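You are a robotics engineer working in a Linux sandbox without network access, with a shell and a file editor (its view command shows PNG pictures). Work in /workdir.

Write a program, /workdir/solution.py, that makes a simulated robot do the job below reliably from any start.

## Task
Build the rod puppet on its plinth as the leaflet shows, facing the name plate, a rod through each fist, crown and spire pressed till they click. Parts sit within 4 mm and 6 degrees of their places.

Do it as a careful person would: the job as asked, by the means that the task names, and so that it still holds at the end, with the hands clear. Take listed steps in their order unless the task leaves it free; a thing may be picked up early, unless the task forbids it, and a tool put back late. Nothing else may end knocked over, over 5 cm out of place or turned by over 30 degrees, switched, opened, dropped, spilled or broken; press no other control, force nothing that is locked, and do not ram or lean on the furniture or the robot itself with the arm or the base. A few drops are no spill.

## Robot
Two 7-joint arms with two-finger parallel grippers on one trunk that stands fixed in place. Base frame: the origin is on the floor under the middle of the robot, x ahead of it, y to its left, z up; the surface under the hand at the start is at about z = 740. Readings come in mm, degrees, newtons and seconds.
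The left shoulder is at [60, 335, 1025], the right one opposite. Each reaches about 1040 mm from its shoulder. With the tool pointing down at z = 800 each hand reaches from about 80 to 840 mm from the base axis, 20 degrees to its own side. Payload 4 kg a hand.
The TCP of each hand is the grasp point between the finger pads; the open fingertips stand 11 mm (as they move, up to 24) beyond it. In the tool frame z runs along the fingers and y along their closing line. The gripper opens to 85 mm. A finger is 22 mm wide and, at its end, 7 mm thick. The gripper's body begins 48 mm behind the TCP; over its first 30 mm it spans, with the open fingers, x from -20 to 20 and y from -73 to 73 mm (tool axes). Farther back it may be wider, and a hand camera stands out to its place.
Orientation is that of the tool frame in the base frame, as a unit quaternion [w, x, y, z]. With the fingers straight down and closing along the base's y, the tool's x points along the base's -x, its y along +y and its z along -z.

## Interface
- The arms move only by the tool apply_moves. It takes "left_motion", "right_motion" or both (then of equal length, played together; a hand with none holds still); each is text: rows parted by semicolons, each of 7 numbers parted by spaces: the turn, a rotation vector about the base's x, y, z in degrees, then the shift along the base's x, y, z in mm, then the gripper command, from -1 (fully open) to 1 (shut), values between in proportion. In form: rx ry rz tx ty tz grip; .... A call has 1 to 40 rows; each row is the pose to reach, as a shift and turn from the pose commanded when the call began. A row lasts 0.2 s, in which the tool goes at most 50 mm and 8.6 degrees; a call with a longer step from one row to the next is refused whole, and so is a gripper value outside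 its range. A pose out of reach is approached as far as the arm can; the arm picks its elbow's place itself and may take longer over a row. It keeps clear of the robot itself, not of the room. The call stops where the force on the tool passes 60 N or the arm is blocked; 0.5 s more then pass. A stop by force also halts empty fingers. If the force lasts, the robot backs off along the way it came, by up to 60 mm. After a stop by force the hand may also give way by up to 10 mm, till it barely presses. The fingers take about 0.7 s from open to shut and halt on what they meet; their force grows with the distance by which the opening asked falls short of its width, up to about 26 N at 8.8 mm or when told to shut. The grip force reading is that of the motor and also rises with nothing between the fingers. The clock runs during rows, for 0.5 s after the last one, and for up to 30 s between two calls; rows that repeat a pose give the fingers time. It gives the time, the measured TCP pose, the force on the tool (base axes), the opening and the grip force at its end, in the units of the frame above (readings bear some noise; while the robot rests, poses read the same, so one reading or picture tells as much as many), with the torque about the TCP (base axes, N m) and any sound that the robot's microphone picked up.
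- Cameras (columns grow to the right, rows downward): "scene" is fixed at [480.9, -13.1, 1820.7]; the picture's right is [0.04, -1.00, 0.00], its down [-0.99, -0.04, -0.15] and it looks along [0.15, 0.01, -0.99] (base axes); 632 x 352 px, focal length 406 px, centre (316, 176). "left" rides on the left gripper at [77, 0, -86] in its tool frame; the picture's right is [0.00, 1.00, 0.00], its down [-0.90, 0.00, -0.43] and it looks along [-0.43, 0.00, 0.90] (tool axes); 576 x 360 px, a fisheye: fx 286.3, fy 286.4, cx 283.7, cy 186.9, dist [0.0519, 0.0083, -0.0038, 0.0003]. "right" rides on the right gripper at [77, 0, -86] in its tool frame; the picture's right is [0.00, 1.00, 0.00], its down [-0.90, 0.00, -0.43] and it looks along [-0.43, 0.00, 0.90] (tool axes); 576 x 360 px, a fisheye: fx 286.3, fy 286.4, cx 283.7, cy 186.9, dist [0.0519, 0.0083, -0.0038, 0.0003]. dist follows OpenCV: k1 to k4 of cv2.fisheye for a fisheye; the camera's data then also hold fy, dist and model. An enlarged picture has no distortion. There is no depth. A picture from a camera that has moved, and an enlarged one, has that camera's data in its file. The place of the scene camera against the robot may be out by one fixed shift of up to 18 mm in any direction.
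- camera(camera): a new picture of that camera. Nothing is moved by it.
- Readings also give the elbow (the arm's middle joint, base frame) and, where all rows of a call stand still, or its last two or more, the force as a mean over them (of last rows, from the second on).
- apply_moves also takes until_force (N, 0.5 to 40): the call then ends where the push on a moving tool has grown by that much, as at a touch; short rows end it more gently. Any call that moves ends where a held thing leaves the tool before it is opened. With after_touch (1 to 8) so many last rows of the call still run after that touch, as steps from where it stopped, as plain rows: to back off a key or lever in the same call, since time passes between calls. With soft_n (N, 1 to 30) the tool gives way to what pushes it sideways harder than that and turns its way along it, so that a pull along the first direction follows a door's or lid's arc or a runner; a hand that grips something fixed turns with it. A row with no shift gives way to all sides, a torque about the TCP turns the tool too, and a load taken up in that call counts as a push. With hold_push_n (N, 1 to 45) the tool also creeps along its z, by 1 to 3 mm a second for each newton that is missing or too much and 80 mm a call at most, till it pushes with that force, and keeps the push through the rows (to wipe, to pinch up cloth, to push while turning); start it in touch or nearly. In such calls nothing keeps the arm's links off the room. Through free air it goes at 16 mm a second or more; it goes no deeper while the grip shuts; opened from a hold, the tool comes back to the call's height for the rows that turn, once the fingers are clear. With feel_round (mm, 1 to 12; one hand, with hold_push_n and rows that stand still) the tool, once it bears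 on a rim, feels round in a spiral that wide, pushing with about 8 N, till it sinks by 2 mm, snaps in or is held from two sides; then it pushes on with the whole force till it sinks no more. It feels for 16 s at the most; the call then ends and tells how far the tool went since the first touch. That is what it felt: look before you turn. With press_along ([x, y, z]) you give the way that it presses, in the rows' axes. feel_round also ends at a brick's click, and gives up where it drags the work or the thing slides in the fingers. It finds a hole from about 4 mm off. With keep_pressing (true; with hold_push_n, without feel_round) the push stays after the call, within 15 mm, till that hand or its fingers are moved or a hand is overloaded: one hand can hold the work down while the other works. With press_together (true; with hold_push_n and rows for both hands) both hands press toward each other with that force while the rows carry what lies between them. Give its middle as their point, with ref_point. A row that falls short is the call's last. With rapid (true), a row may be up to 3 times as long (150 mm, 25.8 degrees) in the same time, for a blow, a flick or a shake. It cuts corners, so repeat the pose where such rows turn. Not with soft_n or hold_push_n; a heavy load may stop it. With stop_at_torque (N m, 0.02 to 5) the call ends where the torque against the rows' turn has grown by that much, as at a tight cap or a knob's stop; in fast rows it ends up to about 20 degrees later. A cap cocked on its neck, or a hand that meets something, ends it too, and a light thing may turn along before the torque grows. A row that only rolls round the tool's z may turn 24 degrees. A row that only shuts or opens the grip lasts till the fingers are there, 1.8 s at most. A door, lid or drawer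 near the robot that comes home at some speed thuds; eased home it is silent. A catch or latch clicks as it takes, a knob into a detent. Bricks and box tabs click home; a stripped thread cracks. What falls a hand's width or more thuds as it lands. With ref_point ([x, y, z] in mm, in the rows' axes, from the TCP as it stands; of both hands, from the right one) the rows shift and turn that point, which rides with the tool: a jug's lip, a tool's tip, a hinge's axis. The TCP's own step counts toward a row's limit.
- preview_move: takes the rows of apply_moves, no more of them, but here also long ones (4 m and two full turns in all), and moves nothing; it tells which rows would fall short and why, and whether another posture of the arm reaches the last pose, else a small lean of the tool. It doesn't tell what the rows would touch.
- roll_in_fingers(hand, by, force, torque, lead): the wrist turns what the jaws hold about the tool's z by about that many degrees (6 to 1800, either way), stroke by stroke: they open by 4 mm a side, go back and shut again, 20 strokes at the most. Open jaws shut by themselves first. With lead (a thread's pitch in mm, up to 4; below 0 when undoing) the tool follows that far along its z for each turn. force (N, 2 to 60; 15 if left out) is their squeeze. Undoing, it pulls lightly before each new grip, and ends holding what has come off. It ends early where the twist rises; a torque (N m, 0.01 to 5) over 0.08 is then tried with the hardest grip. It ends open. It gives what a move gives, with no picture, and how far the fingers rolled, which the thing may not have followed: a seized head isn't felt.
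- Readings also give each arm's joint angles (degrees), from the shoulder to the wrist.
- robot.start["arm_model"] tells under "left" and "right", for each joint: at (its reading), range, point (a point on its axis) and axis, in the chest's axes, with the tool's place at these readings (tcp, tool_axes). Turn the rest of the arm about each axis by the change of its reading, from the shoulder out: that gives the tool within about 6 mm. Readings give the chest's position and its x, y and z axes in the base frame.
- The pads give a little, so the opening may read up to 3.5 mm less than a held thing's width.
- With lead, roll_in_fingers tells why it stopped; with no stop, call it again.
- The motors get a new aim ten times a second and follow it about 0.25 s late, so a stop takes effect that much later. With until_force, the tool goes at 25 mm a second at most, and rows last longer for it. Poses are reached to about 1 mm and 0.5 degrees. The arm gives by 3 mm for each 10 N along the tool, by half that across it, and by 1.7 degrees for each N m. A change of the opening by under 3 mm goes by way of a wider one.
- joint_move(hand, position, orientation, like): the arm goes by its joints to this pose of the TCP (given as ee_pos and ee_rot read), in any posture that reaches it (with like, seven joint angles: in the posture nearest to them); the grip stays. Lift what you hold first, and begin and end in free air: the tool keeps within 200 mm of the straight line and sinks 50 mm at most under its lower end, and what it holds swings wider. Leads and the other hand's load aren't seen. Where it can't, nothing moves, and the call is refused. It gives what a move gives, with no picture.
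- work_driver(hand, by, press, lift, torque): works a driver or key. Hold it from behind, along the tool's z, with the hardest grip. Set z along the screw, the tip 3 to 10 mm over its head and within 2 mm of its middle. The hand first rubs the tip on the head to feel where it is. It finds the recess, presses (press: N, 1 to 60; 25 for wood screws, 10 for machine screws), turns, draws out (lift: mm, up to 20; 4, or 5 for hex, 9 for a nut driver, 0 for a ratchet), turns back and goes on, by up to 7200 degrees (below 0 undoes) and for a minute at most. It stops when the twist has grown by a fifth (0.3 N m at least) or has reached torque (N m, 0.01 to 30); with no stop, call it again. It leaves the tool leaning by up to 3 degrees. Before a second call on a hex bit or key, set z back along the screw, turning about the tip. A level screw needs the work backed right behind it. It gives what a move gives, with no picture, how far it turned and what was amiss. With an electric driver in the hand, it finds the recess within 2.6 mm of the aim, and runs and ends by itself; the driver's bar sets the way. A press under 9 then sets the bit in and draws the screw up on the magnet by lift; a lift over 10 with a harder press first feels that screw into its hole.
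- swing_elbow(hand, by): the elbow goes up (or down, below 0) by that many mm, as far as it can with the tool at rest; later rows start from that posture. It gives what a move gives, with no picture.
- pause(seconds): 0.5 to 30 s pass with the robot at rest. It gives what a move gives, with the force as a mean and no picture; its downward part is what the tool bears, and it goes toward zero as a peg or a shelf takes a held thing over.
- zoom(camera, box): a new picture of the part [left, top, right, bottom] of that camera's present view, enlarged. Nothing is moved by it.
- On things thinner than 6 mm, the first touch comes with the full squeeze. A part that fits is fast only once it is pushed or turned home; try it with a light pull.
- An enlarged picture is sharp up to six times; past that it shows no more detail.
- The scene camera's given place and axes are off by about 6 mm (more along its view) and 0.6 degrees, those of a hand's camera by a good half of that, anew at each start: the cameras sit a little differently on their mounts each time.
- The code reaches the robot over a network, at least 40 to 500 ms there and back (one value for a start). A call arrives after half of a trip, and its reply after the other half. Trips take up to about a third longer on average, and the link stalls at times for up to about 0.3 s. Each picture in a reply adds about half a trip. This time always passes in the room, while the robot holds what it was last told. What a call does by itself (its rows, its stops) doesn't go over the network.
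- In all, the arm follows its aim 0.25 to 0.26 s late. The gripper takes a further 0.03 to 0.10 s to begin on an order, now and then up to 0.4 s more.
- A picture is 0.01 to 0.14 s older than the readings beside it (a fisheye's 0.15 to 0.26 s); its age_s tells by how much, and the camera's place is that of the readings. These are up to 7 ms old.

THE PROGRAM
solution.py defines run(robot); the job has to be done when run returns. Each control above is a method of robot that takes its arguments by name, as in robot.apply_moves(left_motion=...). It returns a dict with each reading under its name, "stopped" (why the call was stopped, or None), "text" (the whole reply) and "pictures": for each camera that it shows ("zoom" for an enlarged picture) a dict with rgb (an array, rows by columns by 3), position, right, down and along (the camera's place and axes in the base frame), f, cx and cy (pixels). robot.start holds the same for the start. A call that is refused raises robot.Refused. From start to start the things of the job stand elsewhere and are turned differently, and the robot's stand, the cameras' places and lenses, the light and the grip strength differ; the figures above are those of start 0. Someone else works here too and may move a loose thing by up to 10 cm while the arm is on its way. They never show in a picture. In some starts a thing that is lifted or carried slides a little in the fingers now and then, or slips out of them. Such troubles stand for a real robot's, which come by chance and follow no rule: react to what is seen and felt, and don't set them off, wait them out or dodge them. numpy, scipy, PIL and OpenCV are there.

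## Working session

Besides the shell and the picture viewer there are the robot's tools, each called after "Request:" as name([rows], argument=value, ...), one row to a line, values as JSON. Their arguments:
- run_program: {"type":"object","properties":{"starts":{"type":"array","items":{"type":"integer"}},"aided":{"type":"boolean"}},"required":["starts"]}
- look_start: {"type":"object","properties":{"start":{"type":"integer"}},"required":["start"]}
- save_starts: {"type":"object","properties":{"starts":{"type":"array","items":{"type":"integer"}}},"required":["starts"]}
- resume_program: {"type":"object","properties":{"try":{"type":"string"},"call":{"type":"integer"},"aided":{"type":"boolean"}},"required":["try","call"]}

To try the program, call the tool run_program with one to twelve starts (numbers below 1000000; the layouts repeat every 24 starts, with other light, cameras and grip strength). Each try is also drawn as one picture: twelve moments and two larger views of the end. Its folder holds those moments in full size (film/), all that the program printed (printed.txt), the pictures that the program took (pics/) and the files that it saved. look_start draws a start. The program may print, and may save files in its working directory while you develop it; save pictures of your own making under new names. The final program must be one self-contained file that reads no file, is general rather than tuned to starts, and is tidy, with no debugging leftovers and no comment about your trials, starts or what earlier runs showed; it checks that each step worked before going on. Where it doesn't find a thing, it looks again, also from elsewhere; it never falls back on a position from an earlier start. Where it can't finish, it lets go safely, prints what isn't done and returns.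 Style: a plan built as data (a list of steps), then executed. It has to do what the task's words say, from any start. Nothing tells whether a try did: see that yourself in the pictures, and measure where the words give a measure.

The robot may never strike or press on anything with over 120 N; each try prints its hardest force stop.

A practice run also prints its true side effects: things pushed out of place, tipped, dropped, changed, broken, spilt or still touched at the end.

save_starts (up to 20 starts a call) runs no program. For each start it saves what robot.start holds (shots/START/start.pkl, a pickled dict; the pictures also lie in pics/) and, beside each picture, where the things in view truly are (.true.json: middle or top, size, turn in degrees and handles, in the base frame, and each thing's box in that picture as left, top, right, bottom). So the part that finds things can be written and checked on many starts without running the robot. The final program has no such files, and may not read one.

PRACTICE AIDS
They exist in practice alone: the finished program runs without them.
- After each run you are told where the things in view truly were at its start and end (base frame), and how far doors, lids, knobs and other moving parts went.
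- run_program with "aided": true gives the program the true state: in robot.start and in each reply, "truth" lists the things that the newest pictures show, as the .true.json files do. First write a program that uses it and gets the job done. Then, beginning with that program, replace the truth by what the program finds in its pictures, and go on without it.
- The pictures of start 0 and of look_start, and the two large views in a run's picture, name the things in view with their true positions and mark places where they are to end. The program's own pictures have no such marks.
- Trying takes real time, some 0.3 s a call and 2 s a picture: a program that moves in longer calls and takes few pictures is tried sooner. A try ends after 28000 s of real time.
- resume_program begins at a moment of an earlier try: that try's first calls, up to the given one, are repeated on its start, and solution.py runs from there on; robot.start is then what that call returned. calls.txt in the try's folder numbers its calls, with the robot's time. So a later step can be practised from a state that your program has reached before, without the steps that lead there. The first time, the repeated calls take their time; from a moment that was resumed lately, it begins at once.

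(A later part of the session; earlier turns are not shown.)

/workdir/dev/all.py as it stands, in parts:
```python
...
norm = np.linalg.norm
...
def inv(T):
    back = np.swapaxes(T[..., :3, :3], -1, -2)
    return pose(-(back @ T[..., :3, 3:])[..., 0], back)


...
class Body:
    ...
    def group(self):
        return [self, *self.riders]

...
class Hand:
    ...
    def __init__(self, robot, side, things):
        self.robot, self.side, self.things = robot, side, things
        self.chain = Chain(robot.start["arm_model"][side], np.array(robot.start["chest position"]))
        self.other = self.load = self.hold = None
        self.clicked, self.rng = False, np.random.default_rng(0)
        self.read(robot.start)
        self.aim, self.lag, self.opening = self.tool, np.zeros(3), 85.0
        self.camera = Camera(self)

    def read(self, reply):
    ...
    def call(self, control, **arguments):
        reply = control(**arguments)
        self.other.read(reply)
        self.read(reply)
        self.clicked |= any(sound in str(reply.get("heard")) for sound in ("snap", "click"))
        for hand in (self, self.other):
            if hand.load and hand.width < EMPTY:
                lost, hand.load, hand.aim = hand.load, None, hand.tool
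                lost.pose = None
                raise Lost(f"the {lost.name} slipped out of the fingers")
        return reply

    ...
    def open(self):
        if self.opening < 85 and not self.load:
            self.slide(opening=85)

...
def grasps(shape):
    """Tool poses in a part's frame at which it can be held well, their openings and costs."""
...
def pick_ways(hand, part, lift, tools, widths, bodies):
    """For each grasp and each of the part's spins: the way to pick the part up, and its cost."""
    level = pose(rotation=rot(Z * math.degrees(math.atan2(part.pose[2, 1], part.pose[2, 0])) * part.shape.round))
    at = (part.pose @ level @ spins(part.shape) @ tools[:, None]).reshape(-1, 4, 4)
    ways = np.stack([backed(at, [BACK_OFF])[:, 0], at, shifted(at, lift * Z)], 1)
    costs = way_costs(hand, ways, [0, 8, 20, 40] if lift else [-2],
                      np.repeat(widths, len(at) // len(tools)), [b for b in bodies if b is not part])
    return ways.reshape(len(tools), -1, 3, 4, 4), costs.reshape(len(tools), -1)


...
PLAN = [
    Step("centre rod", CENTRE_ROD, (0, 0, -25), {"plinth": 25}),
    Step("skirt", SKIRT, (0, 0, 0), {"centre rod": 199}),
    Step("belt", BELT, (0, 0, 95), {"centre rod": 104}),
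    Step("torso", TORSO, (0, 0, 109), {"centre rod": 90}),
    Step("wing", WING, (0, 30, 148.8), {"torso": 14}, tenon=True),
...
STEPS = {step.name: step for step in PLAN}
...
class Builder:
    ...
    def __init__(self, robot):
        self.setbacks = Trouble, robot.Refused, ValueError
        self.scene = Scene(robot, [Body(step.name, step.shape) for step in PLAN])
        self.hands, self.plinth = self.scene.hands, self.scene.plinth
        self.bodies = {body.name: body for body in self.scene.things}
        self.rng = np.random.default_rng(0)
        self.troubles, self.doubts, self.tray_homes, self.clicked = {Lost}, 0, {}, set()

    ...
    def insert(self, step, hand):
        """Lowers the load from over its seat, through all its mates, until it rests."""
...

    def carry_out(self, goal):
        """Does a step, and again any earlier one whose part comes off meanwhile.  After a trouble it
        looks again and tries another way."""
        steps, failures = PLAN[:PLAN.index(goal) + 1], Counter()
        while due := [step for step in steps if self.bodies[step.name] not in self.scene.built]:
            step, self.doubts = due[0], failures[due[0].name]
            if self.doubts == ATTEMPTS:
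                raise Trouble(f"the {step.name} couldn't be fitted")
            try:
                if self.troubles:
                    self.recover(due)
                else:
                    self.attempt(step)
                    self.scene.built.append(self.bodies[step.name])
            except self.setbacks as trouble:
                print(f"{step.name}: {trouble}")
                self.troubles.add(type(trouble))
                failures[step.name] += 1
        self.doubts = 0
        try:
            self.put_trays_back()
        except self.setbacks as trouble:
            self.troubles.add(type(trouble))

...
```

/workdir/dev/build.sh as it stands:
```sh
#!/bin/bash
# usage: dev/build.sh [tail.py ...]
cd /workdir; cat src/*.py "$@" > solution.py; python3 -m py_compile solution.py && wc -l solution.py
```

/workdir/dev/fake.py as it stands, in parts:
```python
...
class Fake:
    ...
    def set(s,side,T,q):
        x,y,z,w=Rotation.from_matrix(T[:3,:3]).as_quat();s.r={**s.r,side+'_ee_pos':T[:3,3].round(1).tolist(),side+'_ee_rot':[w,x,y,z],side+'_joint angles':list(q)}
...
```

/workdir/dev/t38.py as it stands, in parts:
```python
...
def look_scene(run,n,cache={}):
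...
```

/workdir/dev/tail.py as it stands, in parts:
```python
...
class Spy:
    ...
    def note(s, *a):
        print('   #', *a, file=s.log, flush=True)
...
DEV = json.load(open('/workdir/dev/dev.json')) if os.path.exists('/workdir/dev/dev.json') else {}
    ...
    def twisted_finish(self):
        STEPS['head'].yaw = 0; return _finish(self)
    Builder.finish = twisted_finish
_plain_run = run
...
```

```bash
cd /workdir; sed -n 30,65p src/25_models.py; cat dev/t38.py; cat dev/t59.py; sed -n 278,445p src/95_work.py
```

```text
                      (SHOULDER[2], 36.5, 12.6)],
                     lambda x, y, z: np.where((y < 0) & (z - 2 * abs(x) > 22), GREEN | WHITE | GOLD, GREEN)),
               lathe([(52, 13), (59.3, 13), (60, 12.5)], GREEN | WHITE),
               block(0, 23.5, 10, 13.5, 22, WING_SLOT[2], GREEN)],
              [hole(CIRCLE, 0, 0, 60, 5.4), hole(CIRCLE, 0, 0, 0, 5.4, facing=-1), hole(SQUARE, *WING_SLOT, 6.5, 3.2),
               hole(SQUARE, *SHOULDER, 3.4), hole(SQUARE, *SHOULDER * [-1, 1, 1], 3.4)])

_wing_half = np.array([(13.4, 0), (20.6, 4), (29.3, 11), (35.2, 19), (40.7, 29), (44.3, 39), (45.1, 49), (43.5, 52.3),
                       (41.3, 53.3), (36, 54), (33.4, 58.4), (32.7, 63), (31, 68), (29, 68.9), (24, 68), (16.5, 73),
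                       (13.3, 78), (6.7, 86)])
WING = Shape([stack(np.vstack([_wing_half, [0, 92.3], _wing_half[::-1] * [-1, 1]]) - [0, 40],
                    [(-4, 0.975), (-3.7, 0.993), (-2.9, 1), (2.9, 1), (3.7, 0.993), (4, 0.975)],
                    [GOLD | RED | GREEN] + [GOLD] * 3 + [GOLD | RED | GREEN], pose([0, 0, 40], rot(X * 90))),
              tenon(6, 2.5, 14)])


def _hair(x, y, z):
    hairline = np.interp(z, [14, 16, 20, 30, 42, 48, 52], [220, 132, 107, 85, 68, 47, -40])
    beyond = np.degrees(np.arctan2(abs(x), -y)) - hairline
    return np.where(beyond > -8, BLACK, 0) | np.where((beyond < 8) | (z > 56.5), WHITE, 0)


_skull = stack(CIRCLE, [(0, 9.7), (0.5, 10), (11, 10), (14, 10.2, 12.2, -1.8), (17, 11.1, 14.4, -3),
                        (21, 13.2, 18.4, -1.5), (27, 16, 20.3, 0.8), (34, 17.8, 20.2, 2), (41, 18.2, 19.9, 1),
                        (48, 17.8, 18.9, 0.5), (53, 16.3, 17.5, 0.3), (56, 14.8, 16, 0.1)], _hair)
_features = [[(0, 50.2), (25, 48.5), (47, 48), (60, 45.5), (68, 41), (72, 33), (76, 30)],
             [(102, 27), (107, 20), (132, 16), (180, 15)],
             [(11, 36), (21, 38.3), (32, 39.4), (57, 39.6), (42, 36.3), (27, 35.2), (11, 36)],
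             [(0, 22.8), (15, 23), (36, 22.4), (28, 20), (15, 18.6), (0, 18.4)]]
HEAD = Shape([_skull,
              limb([0, -17.8, 37], [0, -24.9, 27.2], 2, 2.4, WHITE),
              *(limb([x, 3.3, 33], [x, 3.3, 26.8], 3, 3, BLACK | GOLD) for x in (-16.6, 16.6)),
              lathe([(55, 4.5), (64, 4.5), (66, 3.2)], WOOD)],
             [hole(CIRCLE, 0, 0, 0, 5.3, facing=-1),
              *(paint(_skull, np.multiply(line, [side, 1])) for side in (-1, 1) for line in _features)])

from fake import *
import re
def look_scene(run,n,cache={}):
    run='runs/'+run
    if run not in cache:
        robot=Fake(int(run.split('start')[1])%24);b=Builder(robot);st=load(f'{run}/state_01.pkl');b.scene.table=st['table'];b.scene.unseen.pose=None
        for h,d in zip(b.hands,st['hands']): h.camera.colour_table=d['colour_table']
        cache[run]=b
    b=cache[run];sc=b.scene;cams={h.side:h.camera for h in sc.hands}
    V,B,d=get_look(run,n,cams)
    for x in sc.things: x.pose=d['before'].get(x.name);x.riders=()
    sc.built=[x for x in sc.parts if x.pose is not None and offset(x.shape,x.pose,b.seat(STEPS[x.name]))[0]<8 and x.name not in d['loads'].values()]
    L=open(f'{run}/log.txt').read();L=L[:L.index(f'look {n}:')]
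    for h in sc.hands:
        h.tool=d['tools'][h.side];h.load=d['loads'][h.side] and b.bodies[d['loads'][h.side]]
        if h.load: h.hold=inv(h.tool)@h.load.pose;h.width=float(re.findall(rf'apply_moves {h.side[0].upper()} .*?\] \[.*?\] (\S+)',L)[-1])
    return b,V,d
def truth(d,x):
    near=[t for t in d['truth'] if globals().get(NAMES.get(t['name'],'')) is x.shape];t=min(near,key=lambda t:norm(x.centre-t['centre']))
    return f"E={np.round(x.centre-t['centre'],1)} tilt {angle(x.pose[:3,2],Z):.0f}/{t['tilt']} yaw {wrap(np.degrees(np.arctan2(x.pose[1,0],x.pose[0,0]))-t['yaw']):.0f}"
if __name__=='__main__':
  for run,n in [('025_start89',n) for n in (52,54,55,57)]+[('025_start89',int(sys.argv[1]))]:
    b,V,d=look_scene(run,n);h=next(h for h in b.hands if h.load);t=time.time();print(n,truth(d,h.load),end=' -> ')
    b.scene.seek_load(h,V);f=b.scene.locate({h.load:in_hand(h)},V)[h.load];print(f'{f.match:.2f}',truth(d,h.load),f'{time.time()-t:.0f}s')
from lib import *
import re
for r in sorted(glob.glob('runs/029*')+glob.glob('runs/03*')):
    L=open(r+'/log.txt').read();out=[]
    if '===== 12' not in L: continue
    L=L[L.index('===== 12'):];P=None
    for n in sorted(set(map(int,re.findall(r'look (\d+): head m=',L))))[1:]:
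        d=load(f'{r}/looks/{n:03}.pkl');T={t['name']:t for t in d['truth']};P=T.get('puppet plinth',P)
        if 'white-faced head' not in T or not P: continue
        H=d['after']['head'];m=wrap(np.degrees(np.arctan2(H[1,0],H[0,0]))-P['yaw']);tag='h' if 'head' in d['loads'].values() else 'c' if 'crown' in d['loads'].values() else '_'
        out.append(f"{tag}{wrap(T['white-faced head']['yaw']-P['yaw']):.0f}/{m:.0f}")
    print(r[5:],' '.join(out))
        cargo, (tools, widths, own) = [tray, *self.scene.riders(tray)], grasps(tray.shape)
        there, back = (np.stack([backed(T, [BACK_OFF])[:, 0], T, U], 1)
                       for T, U in itertools.permutations([tray.pose @ tools, target @ tools]))
        costs = {hand: self.varied(own) + way_costs(hand, there, [0], widths, self.others(tray))
                 + way_costs(hand, back, [0], widths, self.others(*cargo)) for hand in self.hands}
        hand = min(costs, key=lambda h: costs[h].min())
        seats = {body: inv(tray.pose) @ body.pose for body in cargo[1:]}
        self.grip(hand, tray, *self.approach(hand, tray, there, widths, costs[hand]))
        hand.carry(shifted(target, Z * (tray.pose[2, 3] - target[2, 3] + 0.5)), step=3, until_force=15)
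        hand.let_go()
        for body, seat in seats.items():
            body.pose = tray.pose @ seat
        evidence = Evidence(self.scene.pictures(extent(*cargo, margin=25)), self.others(*cargo), self.scene.table)
        found = evidence.polish(tray, evidence.weigh(tray, [tray.pose], standing(tray.shape)), standing(tray.shape))
        if found.quality < FOUND:
            raise Lost(f"the {tray.name} can't be made out")
        for body, seat in {**seats, tray: np.eye(4)}.items():
            body.pose = on_table(found.pose) @ seat

    def put_trays_back(self):
        for tray, home in self.tray_homes.items():
            if tray.pose is not None and np.any(np.greater(gap(tray.pose, home), (28, 16))):
                if self.slides_freely([tray, *self.scene.riders(tray)], home @ inv(tray.pose)):
                    self.slide_tray(tray, home)

    # Changing grasps

    def relay(self, step, hand):
        """Passes the load from hand to hand till it is held in a grasp that serves; tells which hand has it."""
        for passes in range(MOST_HANDOVERS + 1):
            ways, costs = self.placings_as_held(step, hand)
            direct = next((costs[best] for best, _, _ in hand.choices(ways, costs, MARGIN)), np.inf)
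            direct += HOPELESS * (self.doubts == 4 and not passes)
            if direct < 16 + 3 * self.doubts:
                break
            for handovers in range(MOST_HANDOVERS):
                tools, widths, costs = self.takings(step, hand.other, handovers)
                costs = self.varied(costs + sharing_costs(inv(hand.hold), hand.width, tools, widths, 3))
                rows = np.argsort(costs)[:min(10, np.sum(costs + HANDOVER_COST < direct))]
                if len(rows) or direct < HOPELESS:
                    break
            if not len(rows):
                if np.isinf(direct):
                    raise Stuck(f"neither hand can fit the {step.name} as it is held")
                break
            hand = self.hand_over(hand, tools[rows], widths[rows], costs[rows])
        return hand

    def make_out(self, hand, earlier=()):
        """Measures how the load sits in the fingers.  Gives the views and the match."""
        views = [*earlier, *self.scene.pictures(extent(hand.load, margin=22))]
        self.scene.seek_load(hand, views)
        return views, self.scene.locate({hand.load: in_hand(hand)}, views)[hand.load].match

    def hand_over(self, giver, tools, widths, costs):
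        """Passes the load to the other hand, which takes it by one of these grasps."""
        taker, part = giver.other, giver.load
        inwards = -giver.chain.outward * np.array([20, 45, 70, 95])
        pointings = heading(inwards[:, None], [10, -15, -40, -65]).reshape(-1, 1, 3)
        turns = axes_from(pointings, np.cross(pointings, Z)) @ rot(Z * np.arange(0, 360, 30.0)[:, None])
        gives = backed(pose(MEETING_SPOTS[:, None], turns.reshape(-1, 3, 3)).reshape(-1, 4, 4), [0, BACK_OFF])
        effort = giver.efforts(gives)[0].min(1)
        gives = gives[np.argsort(effort)[:300]]
        takes = backed(gives[:, :1] @ giver.hold @ tools, [BACK_OFF, 0])
        totals = np.array([np.where(taker.reaches(ways), taker.efforts(ways)[0].min(1), np.inf) for ways in takes])
        totals += costs + self.varied(np.zeros((len(takes), 1)))
        totals[clearance(moved(takes[:, :, 0], gripper(85)), self.others(part)) < 15] = np.inf
        busy = swept(self.best_way(giver, gives, totals.min(1))[1], 35)
        taker.open()
        taker.park(busy)
        meeting = giver.go(gives, totals.min(1), 25)
        best = taker.go(takes[meeting, :, :1], totals[meeting], 3)
        views, match = self.make_out(giver)
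        if match < SEEN_WELL:
            self.watch(taker, [(part, part.centre)], giver.spheres(loaded=False)[None])
            if self.make_out(giver, views)[1] < FOUND:
                raise Trouble(f"the {part.name} can't be made out in the fingers")
            best = taker.go(backed(part.pose @ tools, [BACK_OFF]), totals[meeting], 3)
        if np.isinf(sharing_costs(inv(giver.hold), giver.width, tools[[best]], widths[[best]], 1)[0]):
            raise Trouble(f"the {part.name} has slid in the fingers")
        self.grip(taker, part, tools[best], widths[best])
        giver.let_go()
        return taker

    def set_down(self, hand):
        """Lays the load on a free spot of the table."""
        part, shape = hand.load, hand.load.shape
        overhang = Evidence([], [], self.scene.table).overhang
        turns = rot(Z * self.rng.uniform(0, 360, (9000, 1))) @ np.tile(rests(shape), (30, 1, 1))
        places = self.rng.choice(SPOTS[overhang(SPOTS) < -40], len(turns)) - turns @ shape.centre
        drops = self.rng.choice([0, 0, 10, 25], len(turns))
        places[:, 2] = TABLE_Z + drops - (turns[:, 2] @ shape.cloud.T).min(1)
        points = place(pose(places, turns), shape.surface[0][:40])
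        free = (overhang(points).max(1) < -40) & (clearance(points, self.others(part), 35.0, False) > 30)
        if not free.any():
            raise NoWay(f"there is no room to lay the {part.name} down")
        places, turns, drops = (v[free][:2500] for v in (places, turns, drops))
        at = pose(places, turns) @ inv(hand.hold)
        ways = np.stack([shifted(at, 45 * Z), at, backed(at, [BACK_OFF])[:, 0]], 1)
        costs = way_costs(hand, ways, [0, 20], np.full(len(ways), hand.width), self.others(part))
        hand.other.park(hand.spheres())
        best = hand.go(ways, costs + drops / 2 + norm(places - WORK_AREA, axis=1) / 60)
        hand.slide(shifted(ways[best, 1], 12 * Z), step=4, until_force=TOUCH)
        hand.slide(shifted(hand.aim, -20 * Z), step=1, until_force=TOUCH)
        hand.let_go()

    # Fitting a part

    def rest(self, step):
        """The step's seat on what carries it, as that stands now."""
        carrier = self.bodies[step.mate] if step.tenon else self.plinth
        return carrier.pose @ inv(SEATS[carrier.name]) @ step.seat

    def anchor(self, body, scale=1.0):
        """Takes a built part to rest on its seat, and tells how far its play may have taken it from there."""
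        if body is self.plinth:
            return spread([1.5, 1.5, 0.5], [0.1, 0.1, 0.5]) * scale
        step = STEPS[body.name]
        aside, above = norm(step.position[:2]), step.position[2]
        upright = body.shape in (TORSO, HEAD, CROWN)
        body.pose = pose(self.rest(step)[:3, 3], rot(swing(body.pose[:3, 2], Z) * upright) @ body.pose[:3, :3])
        body.riders = [b for b in self.scene.built if b.shape in RIDERS.get(body.shape, ()) and b.pose is not None]
        for rider in body.riders:
            T = body.pose @ inv(step.seat) @ SEATS[rider.name]
            spun = pose(T[:3, 3], rot(swing(rider.pose[:3, 2], T[:3, 2])) @ rider.pose[:3, :3])
            rider.pose = T if STEPS[rider.name].tenon else spun
        tilt = 0.6 if upright else 1.5 * scale
        return spread([0.6 + above / 150 + aside / 60] * 2 + [0.5 + aside / 80], [tilt, tilt, 4 * scale],
                      arm=body.centre - body.pose[:3, 3])

    def anchors(self, mate, scale=1.0):
        """The spreads of a mate, of the plinth and of what is plugged into the mate and shows its turn."""
        spreads = {body: self.anchor(body, scale) for body in (mate, self.plinth)}
        return spreads | {b: spread(0.5, 1, arm=b.centre - b.pose[:3, 3]) for b in mate.riders if STEPS[b.name].tenon}

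    def entry(self, step, mate):
        """The pose at which the part's tip just meets its mate as that stands now."""
        met = mate.pose @ inv(SEATS[mate.name]) @ shifted(step.seat, step.through[mate.name] * Z)
        spun = self.bodies[step.name].pose if step.shape.round else self.seat(step)
        return met if step.tenon else pose(met[:3, 3], rot(swing(spun[:3, 2], Z)) @ spun[:3, :3])

    def goal(self, step, mate):
        """The pose at which the part sits in its mate, with the mate drawn straight as far as it is loose."""
        T, seat = self.entry(step, mate) @ pose(-step.through[mate.name] * Z), self.seat(step)
        if step.tenon:
            return turned(T, Z * rotvec(seat[:3, :3] @ T[:3, :3].T)[2], mate.pose[:3, 3])
        return T if step.clicks else shifted(T, (seat - T)[:3, 3] * [1, 1, 0])

    def sight(self, step, hand, mate, scale, earlier=()):
        """Measures the load against its mate.  Gives the views and the doubt that is left, in mm."""
        part, gate, anchors = hand.load, place(self.entry(step, mate), step.tip), self.anchors(mate, scale)
        joint = np.vstack([box_round(point, 32, 70) for point in (gate, place(part.pose, step.tip))])
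        views = [*earlier, *self.scene.pictures(extent(part, *mate.group, self.plinth), joint)]
        if scale >= 1:
            self.scene.seek_load(hand, views)
        fits = self.scene.locate({part: in_hand(hand, scale), **anchors}, views)
        for body in (part, mate):
            if fits[body].match < self.seen_well and fits[body].length > 150:
                raise (Trouble if body is part else Lost)(f"the {body.name} can't be made out")
        errors = fits[part].errors_at(place(part.pose, step.tip)) - fits[mate].errors_at(gate)
        return views, norm(errors[:2], 2)

    def way_on(self, step, hand):
        """The hand's spheres as they are now, with its load seated, and drawn back from there."""
        down = Z * (self.seat(step) - hand.load.pose)[2, 3]
        return moved(pose([0 * Z, down, down - BACK_OFF * hand.tool[:3, 2]]), hand.spheres(loaded=False))

    def line_up(self, step, hand, mate, twice):
```

```bash
cd /workdir; PYTHONPATH=dev python dev/t59.py 2>&1 | tail -36; cat runs/033_start1025/printed.txt; cat dev/ho.py | head -40
```

```text
Traceback (most recent call last):
  File "/workdir/dev/t59.py", line 1, in <module>
    from lib import *
  File "/workdir/dev/lib.py", line 5, in <module>
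    exec(compile(''.join(open(f).read() for f in sorted(glob.glob(os.environ.get('SRC','/workdir/src')+'/*.py'))),'/workdir/dev/all.py','exec'))
    ~~~~^^^^^^^^^^^^^^^^^^^^^^^^^^^^^^^^^^^^^^^^^^^^^^^^^^^^^^^^^^^^^^^^^^^^^^^^^^^^^^^^^^^^^^^^^^^^^^^^^^^^^^^^^^^^^^^^^^^^^^^^^^^^^^^^^^^^^^^^
  File "/workdir/dev/all.py", line 16, in <module>
    import cv2
ModuleNotFoundError: No module named 'cv2'
left forearm: the left forearm has turned in the fingers
head: the head isn't home
head: the head isn't home
head: the head isn't home
head: the crown covers the seat of the head
head: the head isn't home
head: the head isn't home
head: the head isn't home
Stopped, as the head couldn't be fitted.
Not done: head
# replays a handover offline from the look before the grip.  usage: ho.py RUN LOOK STEP CALL(grip)
from t38 import *
import lib
def setup(run,n,k):
    b,V,d=look_scene(run,n);sc=b.scene;robot=sc.hands[0].robot;step=PLAN[k];part=b.bodies[step.name];part.pose=d['after'][step.name]
    sc.locate=lambda spreads,views:{x:Fit(1,100,np.eye(6),np.eye(6)*.1,x.centre) for x in spreads};sc.missed=lambda *a:[];sc.pictures=lambda *a:[];sc.seek_load=lambda *a:None
    L=open(f'runs/{run}/log.txt').read();at=L.index(f'look {n}:');side=re.search(r'> grip (\w+)',L[at:]).group(1)
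    for h in sc.hands:
        q=np.array(eval(re.findall(rf'joint_move +{h.side} \[.*?\] \[.*?\] (\[.*?\]) ->',L[:at])[-1]));robot.set(h.side,h.tool,q);h.read(robot.r);h.aim=h.tool
    h=next(h for h in sc.hands if h.side==side);h.load=part;h.hold=inv(backed(h.tool,[-BACK_OFF])[0])@d['before'][step.name]
    robot.r[side+'_width']=float(re.search(r'2r 0.0 0.0 0.0 0.0 0.0 0.0 1.0 -> \[.*?\] \[.*?\] (\S+)',L[at:].replace('-0.0','0.0')).group(1));robot.r[side+'_shut']=True;h.opening=0;h.read(robot.r)
    grip=b.grip
    def g(hand,part,grasp,width): robot.grip=width;print('grip',hand.side,grasp[:3,3].round(),grasp[:3,2].round(1),(part.pose@grasp)[:3,2:].T.round(1).tolist());return grip(hand,part,grasp,width)
    b.grip=g
    return b,step,h
if __name__=='__main__':
    b,step,h=setup(sys.argv[1],int(sys.argv[2]),int(sys.argv[3]))
    go=Hand.go
    def spy(s,ways,costs=0.,margin=3,avoid=None):
        try: return go(s,ways,costs,margin,avoid)
        except NoWay:
            print(np.round(costs,1),s.reaches(ways))
            eff,q=s.efforts(ways)
            for i in np.flatnonzero(np.isfinite(costs)):
                for k in np.flatnonzero(np.isfinite(eff[i]))[::3]:
                    sp=s.spheres(q[i,k],ways[i]);o=s.other.spheres();print(i,k,eff[i,k].round(1),'other',apart(sp[:,LINKS:],o).round(),apart(sp[:,:LINKS],o).round(),'things',clearance(sp,s.obstacles).round(),'trunk',apart(sp[:,6:],TRUNK).round())
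            raise
    Hand.go=spy;t=time.time()
    b.relay(step,h);print(time.time()-t)
```

```bash
cd /workdir; python dev/t59.py 2>&1 | tail -36; grep -n "head m=" runs/033_start1025/log.txt | cut -c1-150
```

```text
029_start170 h1/-1 h2/0 _2/1 c2/-0 c2/1 _2/1 _2/2
029_start171 h1/1 h1/0 h1/0 h1/0 h1/-0 h2/0 h2/0 _2/1 c2/-2 c2/-2 c2/-1 _3/3 _4/5
029_start174 h-1/-3 h2/-1 _2/2 c2/1 c2/1 c2/2 _2/2 _2/2
029_start176 h0/0 h0/-0 _-1/-1 c-1/-1 c-1/-2 _-1/-2 _0/-0
029_start185 h-69/-68 h-60/-59 h1/2 h0/1 _0/1 c0/3 c0/2 _0/2 _1/2
029_start191 h0/0 h0/-0 _-1/-1 c-1/0 c-1/-1 _0/1 _1/0
030_start197 h-3/-3 h0/-1 _0/-1 c0/1 c0/2 c0/2 c0/2 c0/0 c0/1 c0/1 c0/-0 c0/0 c0/0 c0/-0 c0/0 c0/2 c0/2 _-1/0 _0/-1
030_start201 h1/2 h-1/-0 _-1/-1 c-1/0 c-1/-2 _0/0 _1/1
030_start202 h0/0 h0/-0 _-1/-1 _-1/-1 _-1/-1 _-1/-1 _-1/-1 _-1/-2 _-1/-1
030_start203 h8/4 h4/-0 _4/4 _4/7 _-3/2 c-3/-3 c-3/-3 _-3/-3 _-4/-3
030_start204 h0/-0 h0/-0 _-1/-0 c-1/-0 c-1/-1 c-1/0 c-1/-1 _0/-1 _0/-0 _0/-0 _0/-0 _0/-0 _0/-0 _0/-0
030_start206 h1/1 h0/-0 _1/0 c1/1 c1/3 c1/2 c1/1 _1/0 _1/1 _1/1 _1/1 _1/1 _1/0 _1/1
030_start212 h1/2 h-1/1 _-1/-2 c-1/-1 c-1/-0 _-1/-1 _-2/-2
031_start217 _-37/-36 h-1/-2 h1/1 h0/-0 h0/-0 _0/-0 c0/2 c0/1 _-1/-1 _-1/-2 _-1/-2
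031_start223 h0/-3 h3/-1 _4/3 _4/4 _0/0 c0/-1 c0/-4 _0/-1 _-2/-1
031_start226 h-1/-0 h-1/-0 _-1/-1 c-1/-2 c-1/-4 _-1/-1 _-3/-3
031_start228 h-1/-1 h0/-0 _-1/-0 c-1/-2 c-1/0 _0/-1 _0/0
031_start230 h1/0 h1/1 h1/1 h1/0 _2/-0 c2/-1 c2/-2 _1/0 _2/2
031_start232 h3/3 h-1/-0 _-1/-1 c-1/-2 c-1/-4 _-1/-2 _-1/-2
031_start234 h0/-0 h0/-1 _0/-1 c0/-1 c0/-2 _-1/-1 _0/-1
032_start216 h0/0 h0/-0 _0/-0 c0/-1 c0/-1 _0/-1 _-1/-1
032_start220 h0/1 h0/1 _0/0 c0/-0 c0/-0 _1/-0 _0/-0
032_start229 h0/-2 h2/-0 _3/1 c3/1 c3/1 _3/2 _4/3
032_start231 h0/1 h-1/0 h-1/1 _-2/-1 c-2/2 c-2/2 _-2/0 _-1/-0
032_start235 h0/-1 h1/-1 _1/1 c1/1 c1/1 _0/1 _1/1
032_start237 h-1/-1 h0/-1 _0/-1 c0/1 c0/-0 _0/1 _-1/-2
032_start238 h0/-1 h1/-0 _0/-0 c0/1 c0/-0 _1/0 _2/2
033_start1010 h9/7 h10/7 _10/10 c10/13 c10/13 _11/11 _10/9 _10/10 h1/0 _1/1
033_start1011 h9/8 h9/9 h8/8 h8/8 h9/8 h9/8 h10/8 _10/9 c10/12 c10/13 c10/13 c10/10 _10/10 _10/11 _10/13 _-2/-1
033_start1013 h8/8 h8/8 h8/8 _7/7 c7/6 c7/6 _8/9 _8/8 _8/7 h1/1 _1/-0
033_start1016 h8/6 h9/7 _9/8 c9/10 c9/10 _9/10 _10/10 _10/11 _0/0
033_start1017 h8/9 h8/8 _8/8 c8/8 c8/7 _7/6 _6/6 _6/6 _0/-0
033_start1025 h-88/-87 h-65/-65 h7/9 h6/9 _6/9 c6/7 c6/7 _5/5 _5/8
033_start1028 h8/8 h8/8 _8/8 c8/10 c8/11 _9/10 _8/7 _8/8 _-1/-1
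1339:   # look 75: head m=0.74 L=583 d=[1.7 0.3 0. ] r=[ 0.1 -0.2 -3.5] E=[0.9 0.4 0.1] yaw-3 tilt 0/0
1362:   # look 76: head m=0.58 L=522 d=[ 0.6 -1.  -0.2] r=[1.8 2.7 2.6] E=[ 0.2 -0.1 -1.5] yaw+1 tilt 62/63
1386:   # look 77: head m=0.67 L=495 d=[-0.1  1.1  0.2] r=[-1.3  0.7 -0.9] E=[ 1.1  0.5 -0.3] yaw-0 tilt 81/81
1412:   # look 78: head m=0.72 L=919 d=[ 0.3 -0.3 -0.5] r=[0.2 1.1 0.6] E=[ 0.   0.3 -0.4] yaw+2 tilt 1/0
1423:   # look 79: head m=0.69 L=851 d=[-0.  -0.3  0.2] r=[-0.2 -0.4  0.5] E=[-1.2 -0.4  0.3] yaw+3 tilt 0/1
1444:   # look 80: head m=0.81 L=941 d=[-0.   0.3 -0.7] r=[ 0.4 -0.1  0.9] E=[-1.4  0.3 -0.9] yaw+3 tilt 0/0
1481:   # look 82: head m=0.79 L=836 d=[-0.2  0.8  1.5] r=[-0.1  0.2 -2.3] E=[-1.6  1.2 -0.8] yaw+1 tilt 0/0
1491:   # look 83: head m=0.80 L=769 d=[0.3 0.8 1.2] r=[-0.1  0.   0.6] E=[-1.8  1.7 -0.4] yaw+1 tilt 0/0
1511:   # look 84: head m=0.76 L=615 d=[ 1.3 -0.6  0.6] r=[-0.9  0.6 -2.3] E=[-0.9  0.7 -0.5] yaw+0 tilt 1/0
1612:   # look 89: head m=0.69 L=1047 d=[-2.6 -1.7  0.5] r=[0.7 1.  2.5] E=[1.1 0.7 1.5] yaw+3 tilt 2/0
```

```bash
cd /workdir; cp -r src src_033; python - <<'E'
import sys; sys.path.insert(0,'dev'); from ed import *
sub(H,"""        self.clicked, self.rng = False, np.random.default_rng(0)
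""","""        self.clicked, self.popped, self.rng = False, False, np.random.default_rng(0)
""","""        self.clicked |= any(sound in str(reply.get("heard")) for sound in ("snap", "click"))
""","""        heard = str(reply.get("heard"))
        self.clicked |= "snap" in heard or "click" in heard
        self.popped |= "pop" in heard
""")
sub(W,"{Lost}, 0, {}, set()","{Lost}, 0, {}, set()",
"""    def carry_out(self, goal):""",'''    def heed_pops(self):
        """After the sound of a catch letting go, the topmost clicked part has to be pressed again,
        which presses the one below it as well."""
        if any(hand.popped for hand in self.hands):
            for name in [step.name for step in PLAN if step.name in self.clicked][-1:]:
                self.clicked.remove(name)
                self.scene.built = [body for body in self.scene.built if body.name != name]
        for hand in self.hands:
            hand.popped = False

    def carry_out(self, goal):''',
"""                failures[step.name] += 1
""","""                failures[step.name] += 1
            self.heed_pops()
""")
sub(G,"[0, 8, 20, 40] if lift else [-2],","[0, 8, 20, 40] if lift else [-2, 3.5],")
E
grep -h heard runs/03*/log.txt | grep -o "'heard': '[^']*'" | sort | uniq -c
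cat > dev/t60.py <<'E'
from t38 import *
for run in ['033_start1010','033_start1011','033_start1013','033_start1016','033_start1017','033_start1025','033_start1028']:
    L=open(f'runs/{run}/log.txt').read();n=int(re.search(r'look (\d+):',L[L.index('> inspect'):]).group(1))
    b,V,d=look_scene(run,n)
    for name in ('head','spire','crown'):
      step=STEPS[name];part=b.bodies[name];tools,widths,own=grasps(step.shape)
      for h in b.hands:
        ways,costs=pick_ways(h,part,0,tools,widths,b.scene.known);c=(costs+own[:,None]).min(1);k=c.argmin()
        print(run[-4:],name,h.side,np.isfinite(c).sum(),f'{c[k]:.1f}',tools[k,:3,3].round(),tools[k,:3,2].round(2),tools[k,:3,1].round(2),widths[k].round(1))
E
python dev/t60.py
```

```text
      1 'heard': 'pop'
     52 'heard': 'snap'
1010 head left 10 3.8 [ -0. -15.  34.] [0.   0.97 0.26] [ 1. -0. -0.] 39.2
1010 head right 10 4.5 [ -0. -15.  34.] [0.   0.97 0.26] [ 1. -0. -0.] 39.2
1010 spire left 80 3.1 [18.  0. 15.] [-1.  0.  0.] [0. 1. 0.] 18.0
1010 spire right 80 3.1 [18.  0. 15.] [-1.  0.  0.] [0. 1. 0.] 18.0
1010 crown left 784 0.6 [4. 0. 6.] [-1.  0.  0.] [0. 1. 0.] 42.0
1010 crown right 782 0.6 [4. 0. 6.] [-1.  0.  0.] [0. 1. 0.] 42.0
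1011 head left 6 5.9 [ -7. -10.  20.] [ 0.43  0.75 -0.5 ] [-0.87  0.5  -0.  ] 35.8
1011 head right 8 3.8 [ -0. -15.  34.] [0.   0.97 0.26] [-1.  0.  0.] 39.2
1011 spire left 84 3.1 [18.  0. 15.] [-1.  0.  0.] [0. 1. 0.] 18.0
1011 spire right 88 3.2 [18.  0. 15.] [-1.  0.  0.] [0. 1. 0.] 18.0
1011 crown left 682 1.4 [-3.  0.  8.] [ 0.87  0.   -0.5 ] [0. 1. 0.] 42.0
1011 crown right 900 1.4 [-11.   0.   9.] [ 0.97  0.   -0.26] [-0. -1. -0.] 42.0
1013 head left 8 2.9 [ -0. -15.  34.] [0.   0.97 0.26] [ 1. -0. -0.] 39.2
1013 head right 8 2.5 [ -0. -15.  34.] [0.   0.97 0.26] [ 1. -0. -0.] 39.2
1013 spire left 104 2.9 [18.  0. 15.] [-1.  0.  0.] [0. 1. 0.] 18.0
1013 spire right 108 2.9 [18.  0. 15.] [-1.  0.  0.] [0. 1. 0.] 18.0
1013 crown left 768 0.6 [-12.   0.   6.] [1. 0. 0.] [-0. -1. -0.] 42.0
1013 crown right 786 0.6 [12.  0.  6.] [-1.  0.  0.] [0. 1. 0.] 42.0
1016 head left 6 3.7 [ -0. -15.  34.] [0.   0.97 0.26] [ 1. -0. -0.] 39.2
1016 head right 6 3.3 [ -0. -15.  34.] [0.   0.97 0.26] [ 1. -0. -0.] 39.2
1016 spire left 92 3.1 [18.  0. 15.] [-1.  0.  0.] [0. 1. 0.] 18.0
1016 spire right 104 3.1 [18.  0. 15.] [-1.  0.  0.] [0. 1. 0.] 18.0
1016 crown left 784 0.7 [12.  0.  6.] [-1.  0.  0.] [0. 1. 0.] 42.0
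1016 crown right 886 0.8 [-4.  0.  7.] [ 0.97  0.   -0.26] [-0. -1. -0.] 42.0
1017 head left 6 3.6 [ -0. -15.  34.] [0.   0.97 0.26] [ 1. -0. -0.] 39.2
1017 head right 6 4.1 [ -0. -15.  34.] [0.   0.97 0.26] [ 1. -0. -0.] 39.2
1017 spire left 92 3.1 [18.  0. 15.] [-1.  0.  0.] [0. 1. 0.] 18.0
1017 spire right 92 3.2 [18.  0. 15.] [-1.  0.  0.] [0. 1. 0.] 18.0
1017 crown left 788 1.0 [-11.   0.   9.] [ 0.97  0.   -0.26] [0. 1. 0.] 42.0
1017 crown right 792 1.1 [-11.   0.   9.] [ 0.97  0.   -0.26] [-0. -1. -0.] 42.0
1025 head left 0 inf [-10.   1.  61.] [ 0.5   0.   -0.87] [0. 1. 0.] 39.9
1025 head right 0 inf [-10.   1.  61.] [ 0.5   0.   -0.87] [0. 1. 0.] 39.9
1025 spire left 88 3.6 [18.  0. 15.] [-1.  0.  0.] [0. 1. 0.] 18.0
1025 spire right 98 3.8 [18.  0. 15.] [-1.  0.  0.] [0. 1. 0.] 18.0
1025 crown left 568 1.8 [10.  0. 22.] [-0.5   0.   -0.87] [0. 1. 0.] 42.0
1025 crown right 560 1.6 [ 5.  0. 23.] [-0.26  0.   -0.97] [0. 1. 0.] 42.0
1028 head left 6 3.3 [ -0. -15.  34.] [0.   0.97 0.26] [ 1. -0. -0.] 39.2
1028 head right 6 3.3 [ -0. -15.  34.] [0.   0.97 0.26] [ 1. -0. -0.] 39.2
1028 spire left 92 3.1 [18.  0. 15.] [-1.  0.  0.] [0. 1. 0.] 18.0
1028 spire right 84 3.2 [18.  0. 15.] [-1.  0.  0.] [0. 1. 0.] 18.0
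1028 crown left 792 0.9 [12.  0.  6.] [-1.  0.  0.] [0. 1. 0.] 42.0
1028 crown right 826 1.0 [12.  0.  6.] [-1.  0.  0.] [0. 1. 0.] 42.0
```

```bash
cd /workdir; python - <<'E'
import sys; sys.path.insert(0,'dev'); from ed import *
sub('dev/tail.py',"""        STEPS['head'].yaw = 0; return _finish(self)
""","""        STEPS['head'].yaw = 0; r = self.hands[0].robot
        if DEV.get('pop') and int(r.start['left_ee_pos'][0] * 10) % 2:
            r.note('POP TEST'); plain = way_costs
            def high(hand, ways, heights, *a):
                if list(heights) != [-2, 3.5]: return plain(hand, ways, heights, *a)
                head = self.bodies['head']
                if head in self.scene.built: return plain(hand, ways, heights, *a)
                return plain(hand, ways, [-2], *a) + norm((inv(head.pose) @ ways[:, 1])[:, :3, 3] - [0, -4, 45], axis=1)
            globals()['way_costs'] = high
        return _finish(self)
""")
E
echo '{"attempts":7,"twist":8,"pop":1}' > dev/dev.json; dev/build.sh dev/tail.py; cat dev/par.sh; (time dev/par.sh 12,13,14 3 20) 2>&1 | tail -12
```

```text
2980 solution.py
#!/bin/bash
# usage: par.sh STEPS starts...
steps=$1; shift; cd /workdir; printf '%s\n' "$@" | xargs -P2 -I{} sh -c "timeout 500 python3 dev/smoke.py {} $steps > /tmp/sm{}.txt 2>&1"; for s in "$@"; do grep -v ^total /tmp/sm$s.txt | sed 's/-0 /0 /g; s/\[ /[/g; s/  */ /g; s/\.\]/]/g'; done
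3 head cpu 4 sim 59 l at[0 -2 48] z[0 0.5 -0.9] y[-1 0 0] w39
3 crown cpu 6 sim 45 l at[0 3 24] z[0 -0.9 -0.5] y[-1 0 0] w42
3 spire cpu 3 sim 63 r at[1 4 28] z[-0.1 -0.5 -0.9] y[1 -0.3 0 ] w18
20 head cpu 4 sim 51 l at[0 -2 48] z[0 0.5 -0.9] y[-1 0 0] w39
20 crown cpu 6 sim 51 r at[-3 1 24] z[0.8 -0.2 -0.5] y[-0.3 -1 0 ] w42
20 spire cpu 3 sim 50 r at[-3 -12 23] z[0.2 0.8 -0.5] y[1 -0.3 0 ] w18

real	0m13.221s
user	0m24.547s
sys	0m1.024s
```

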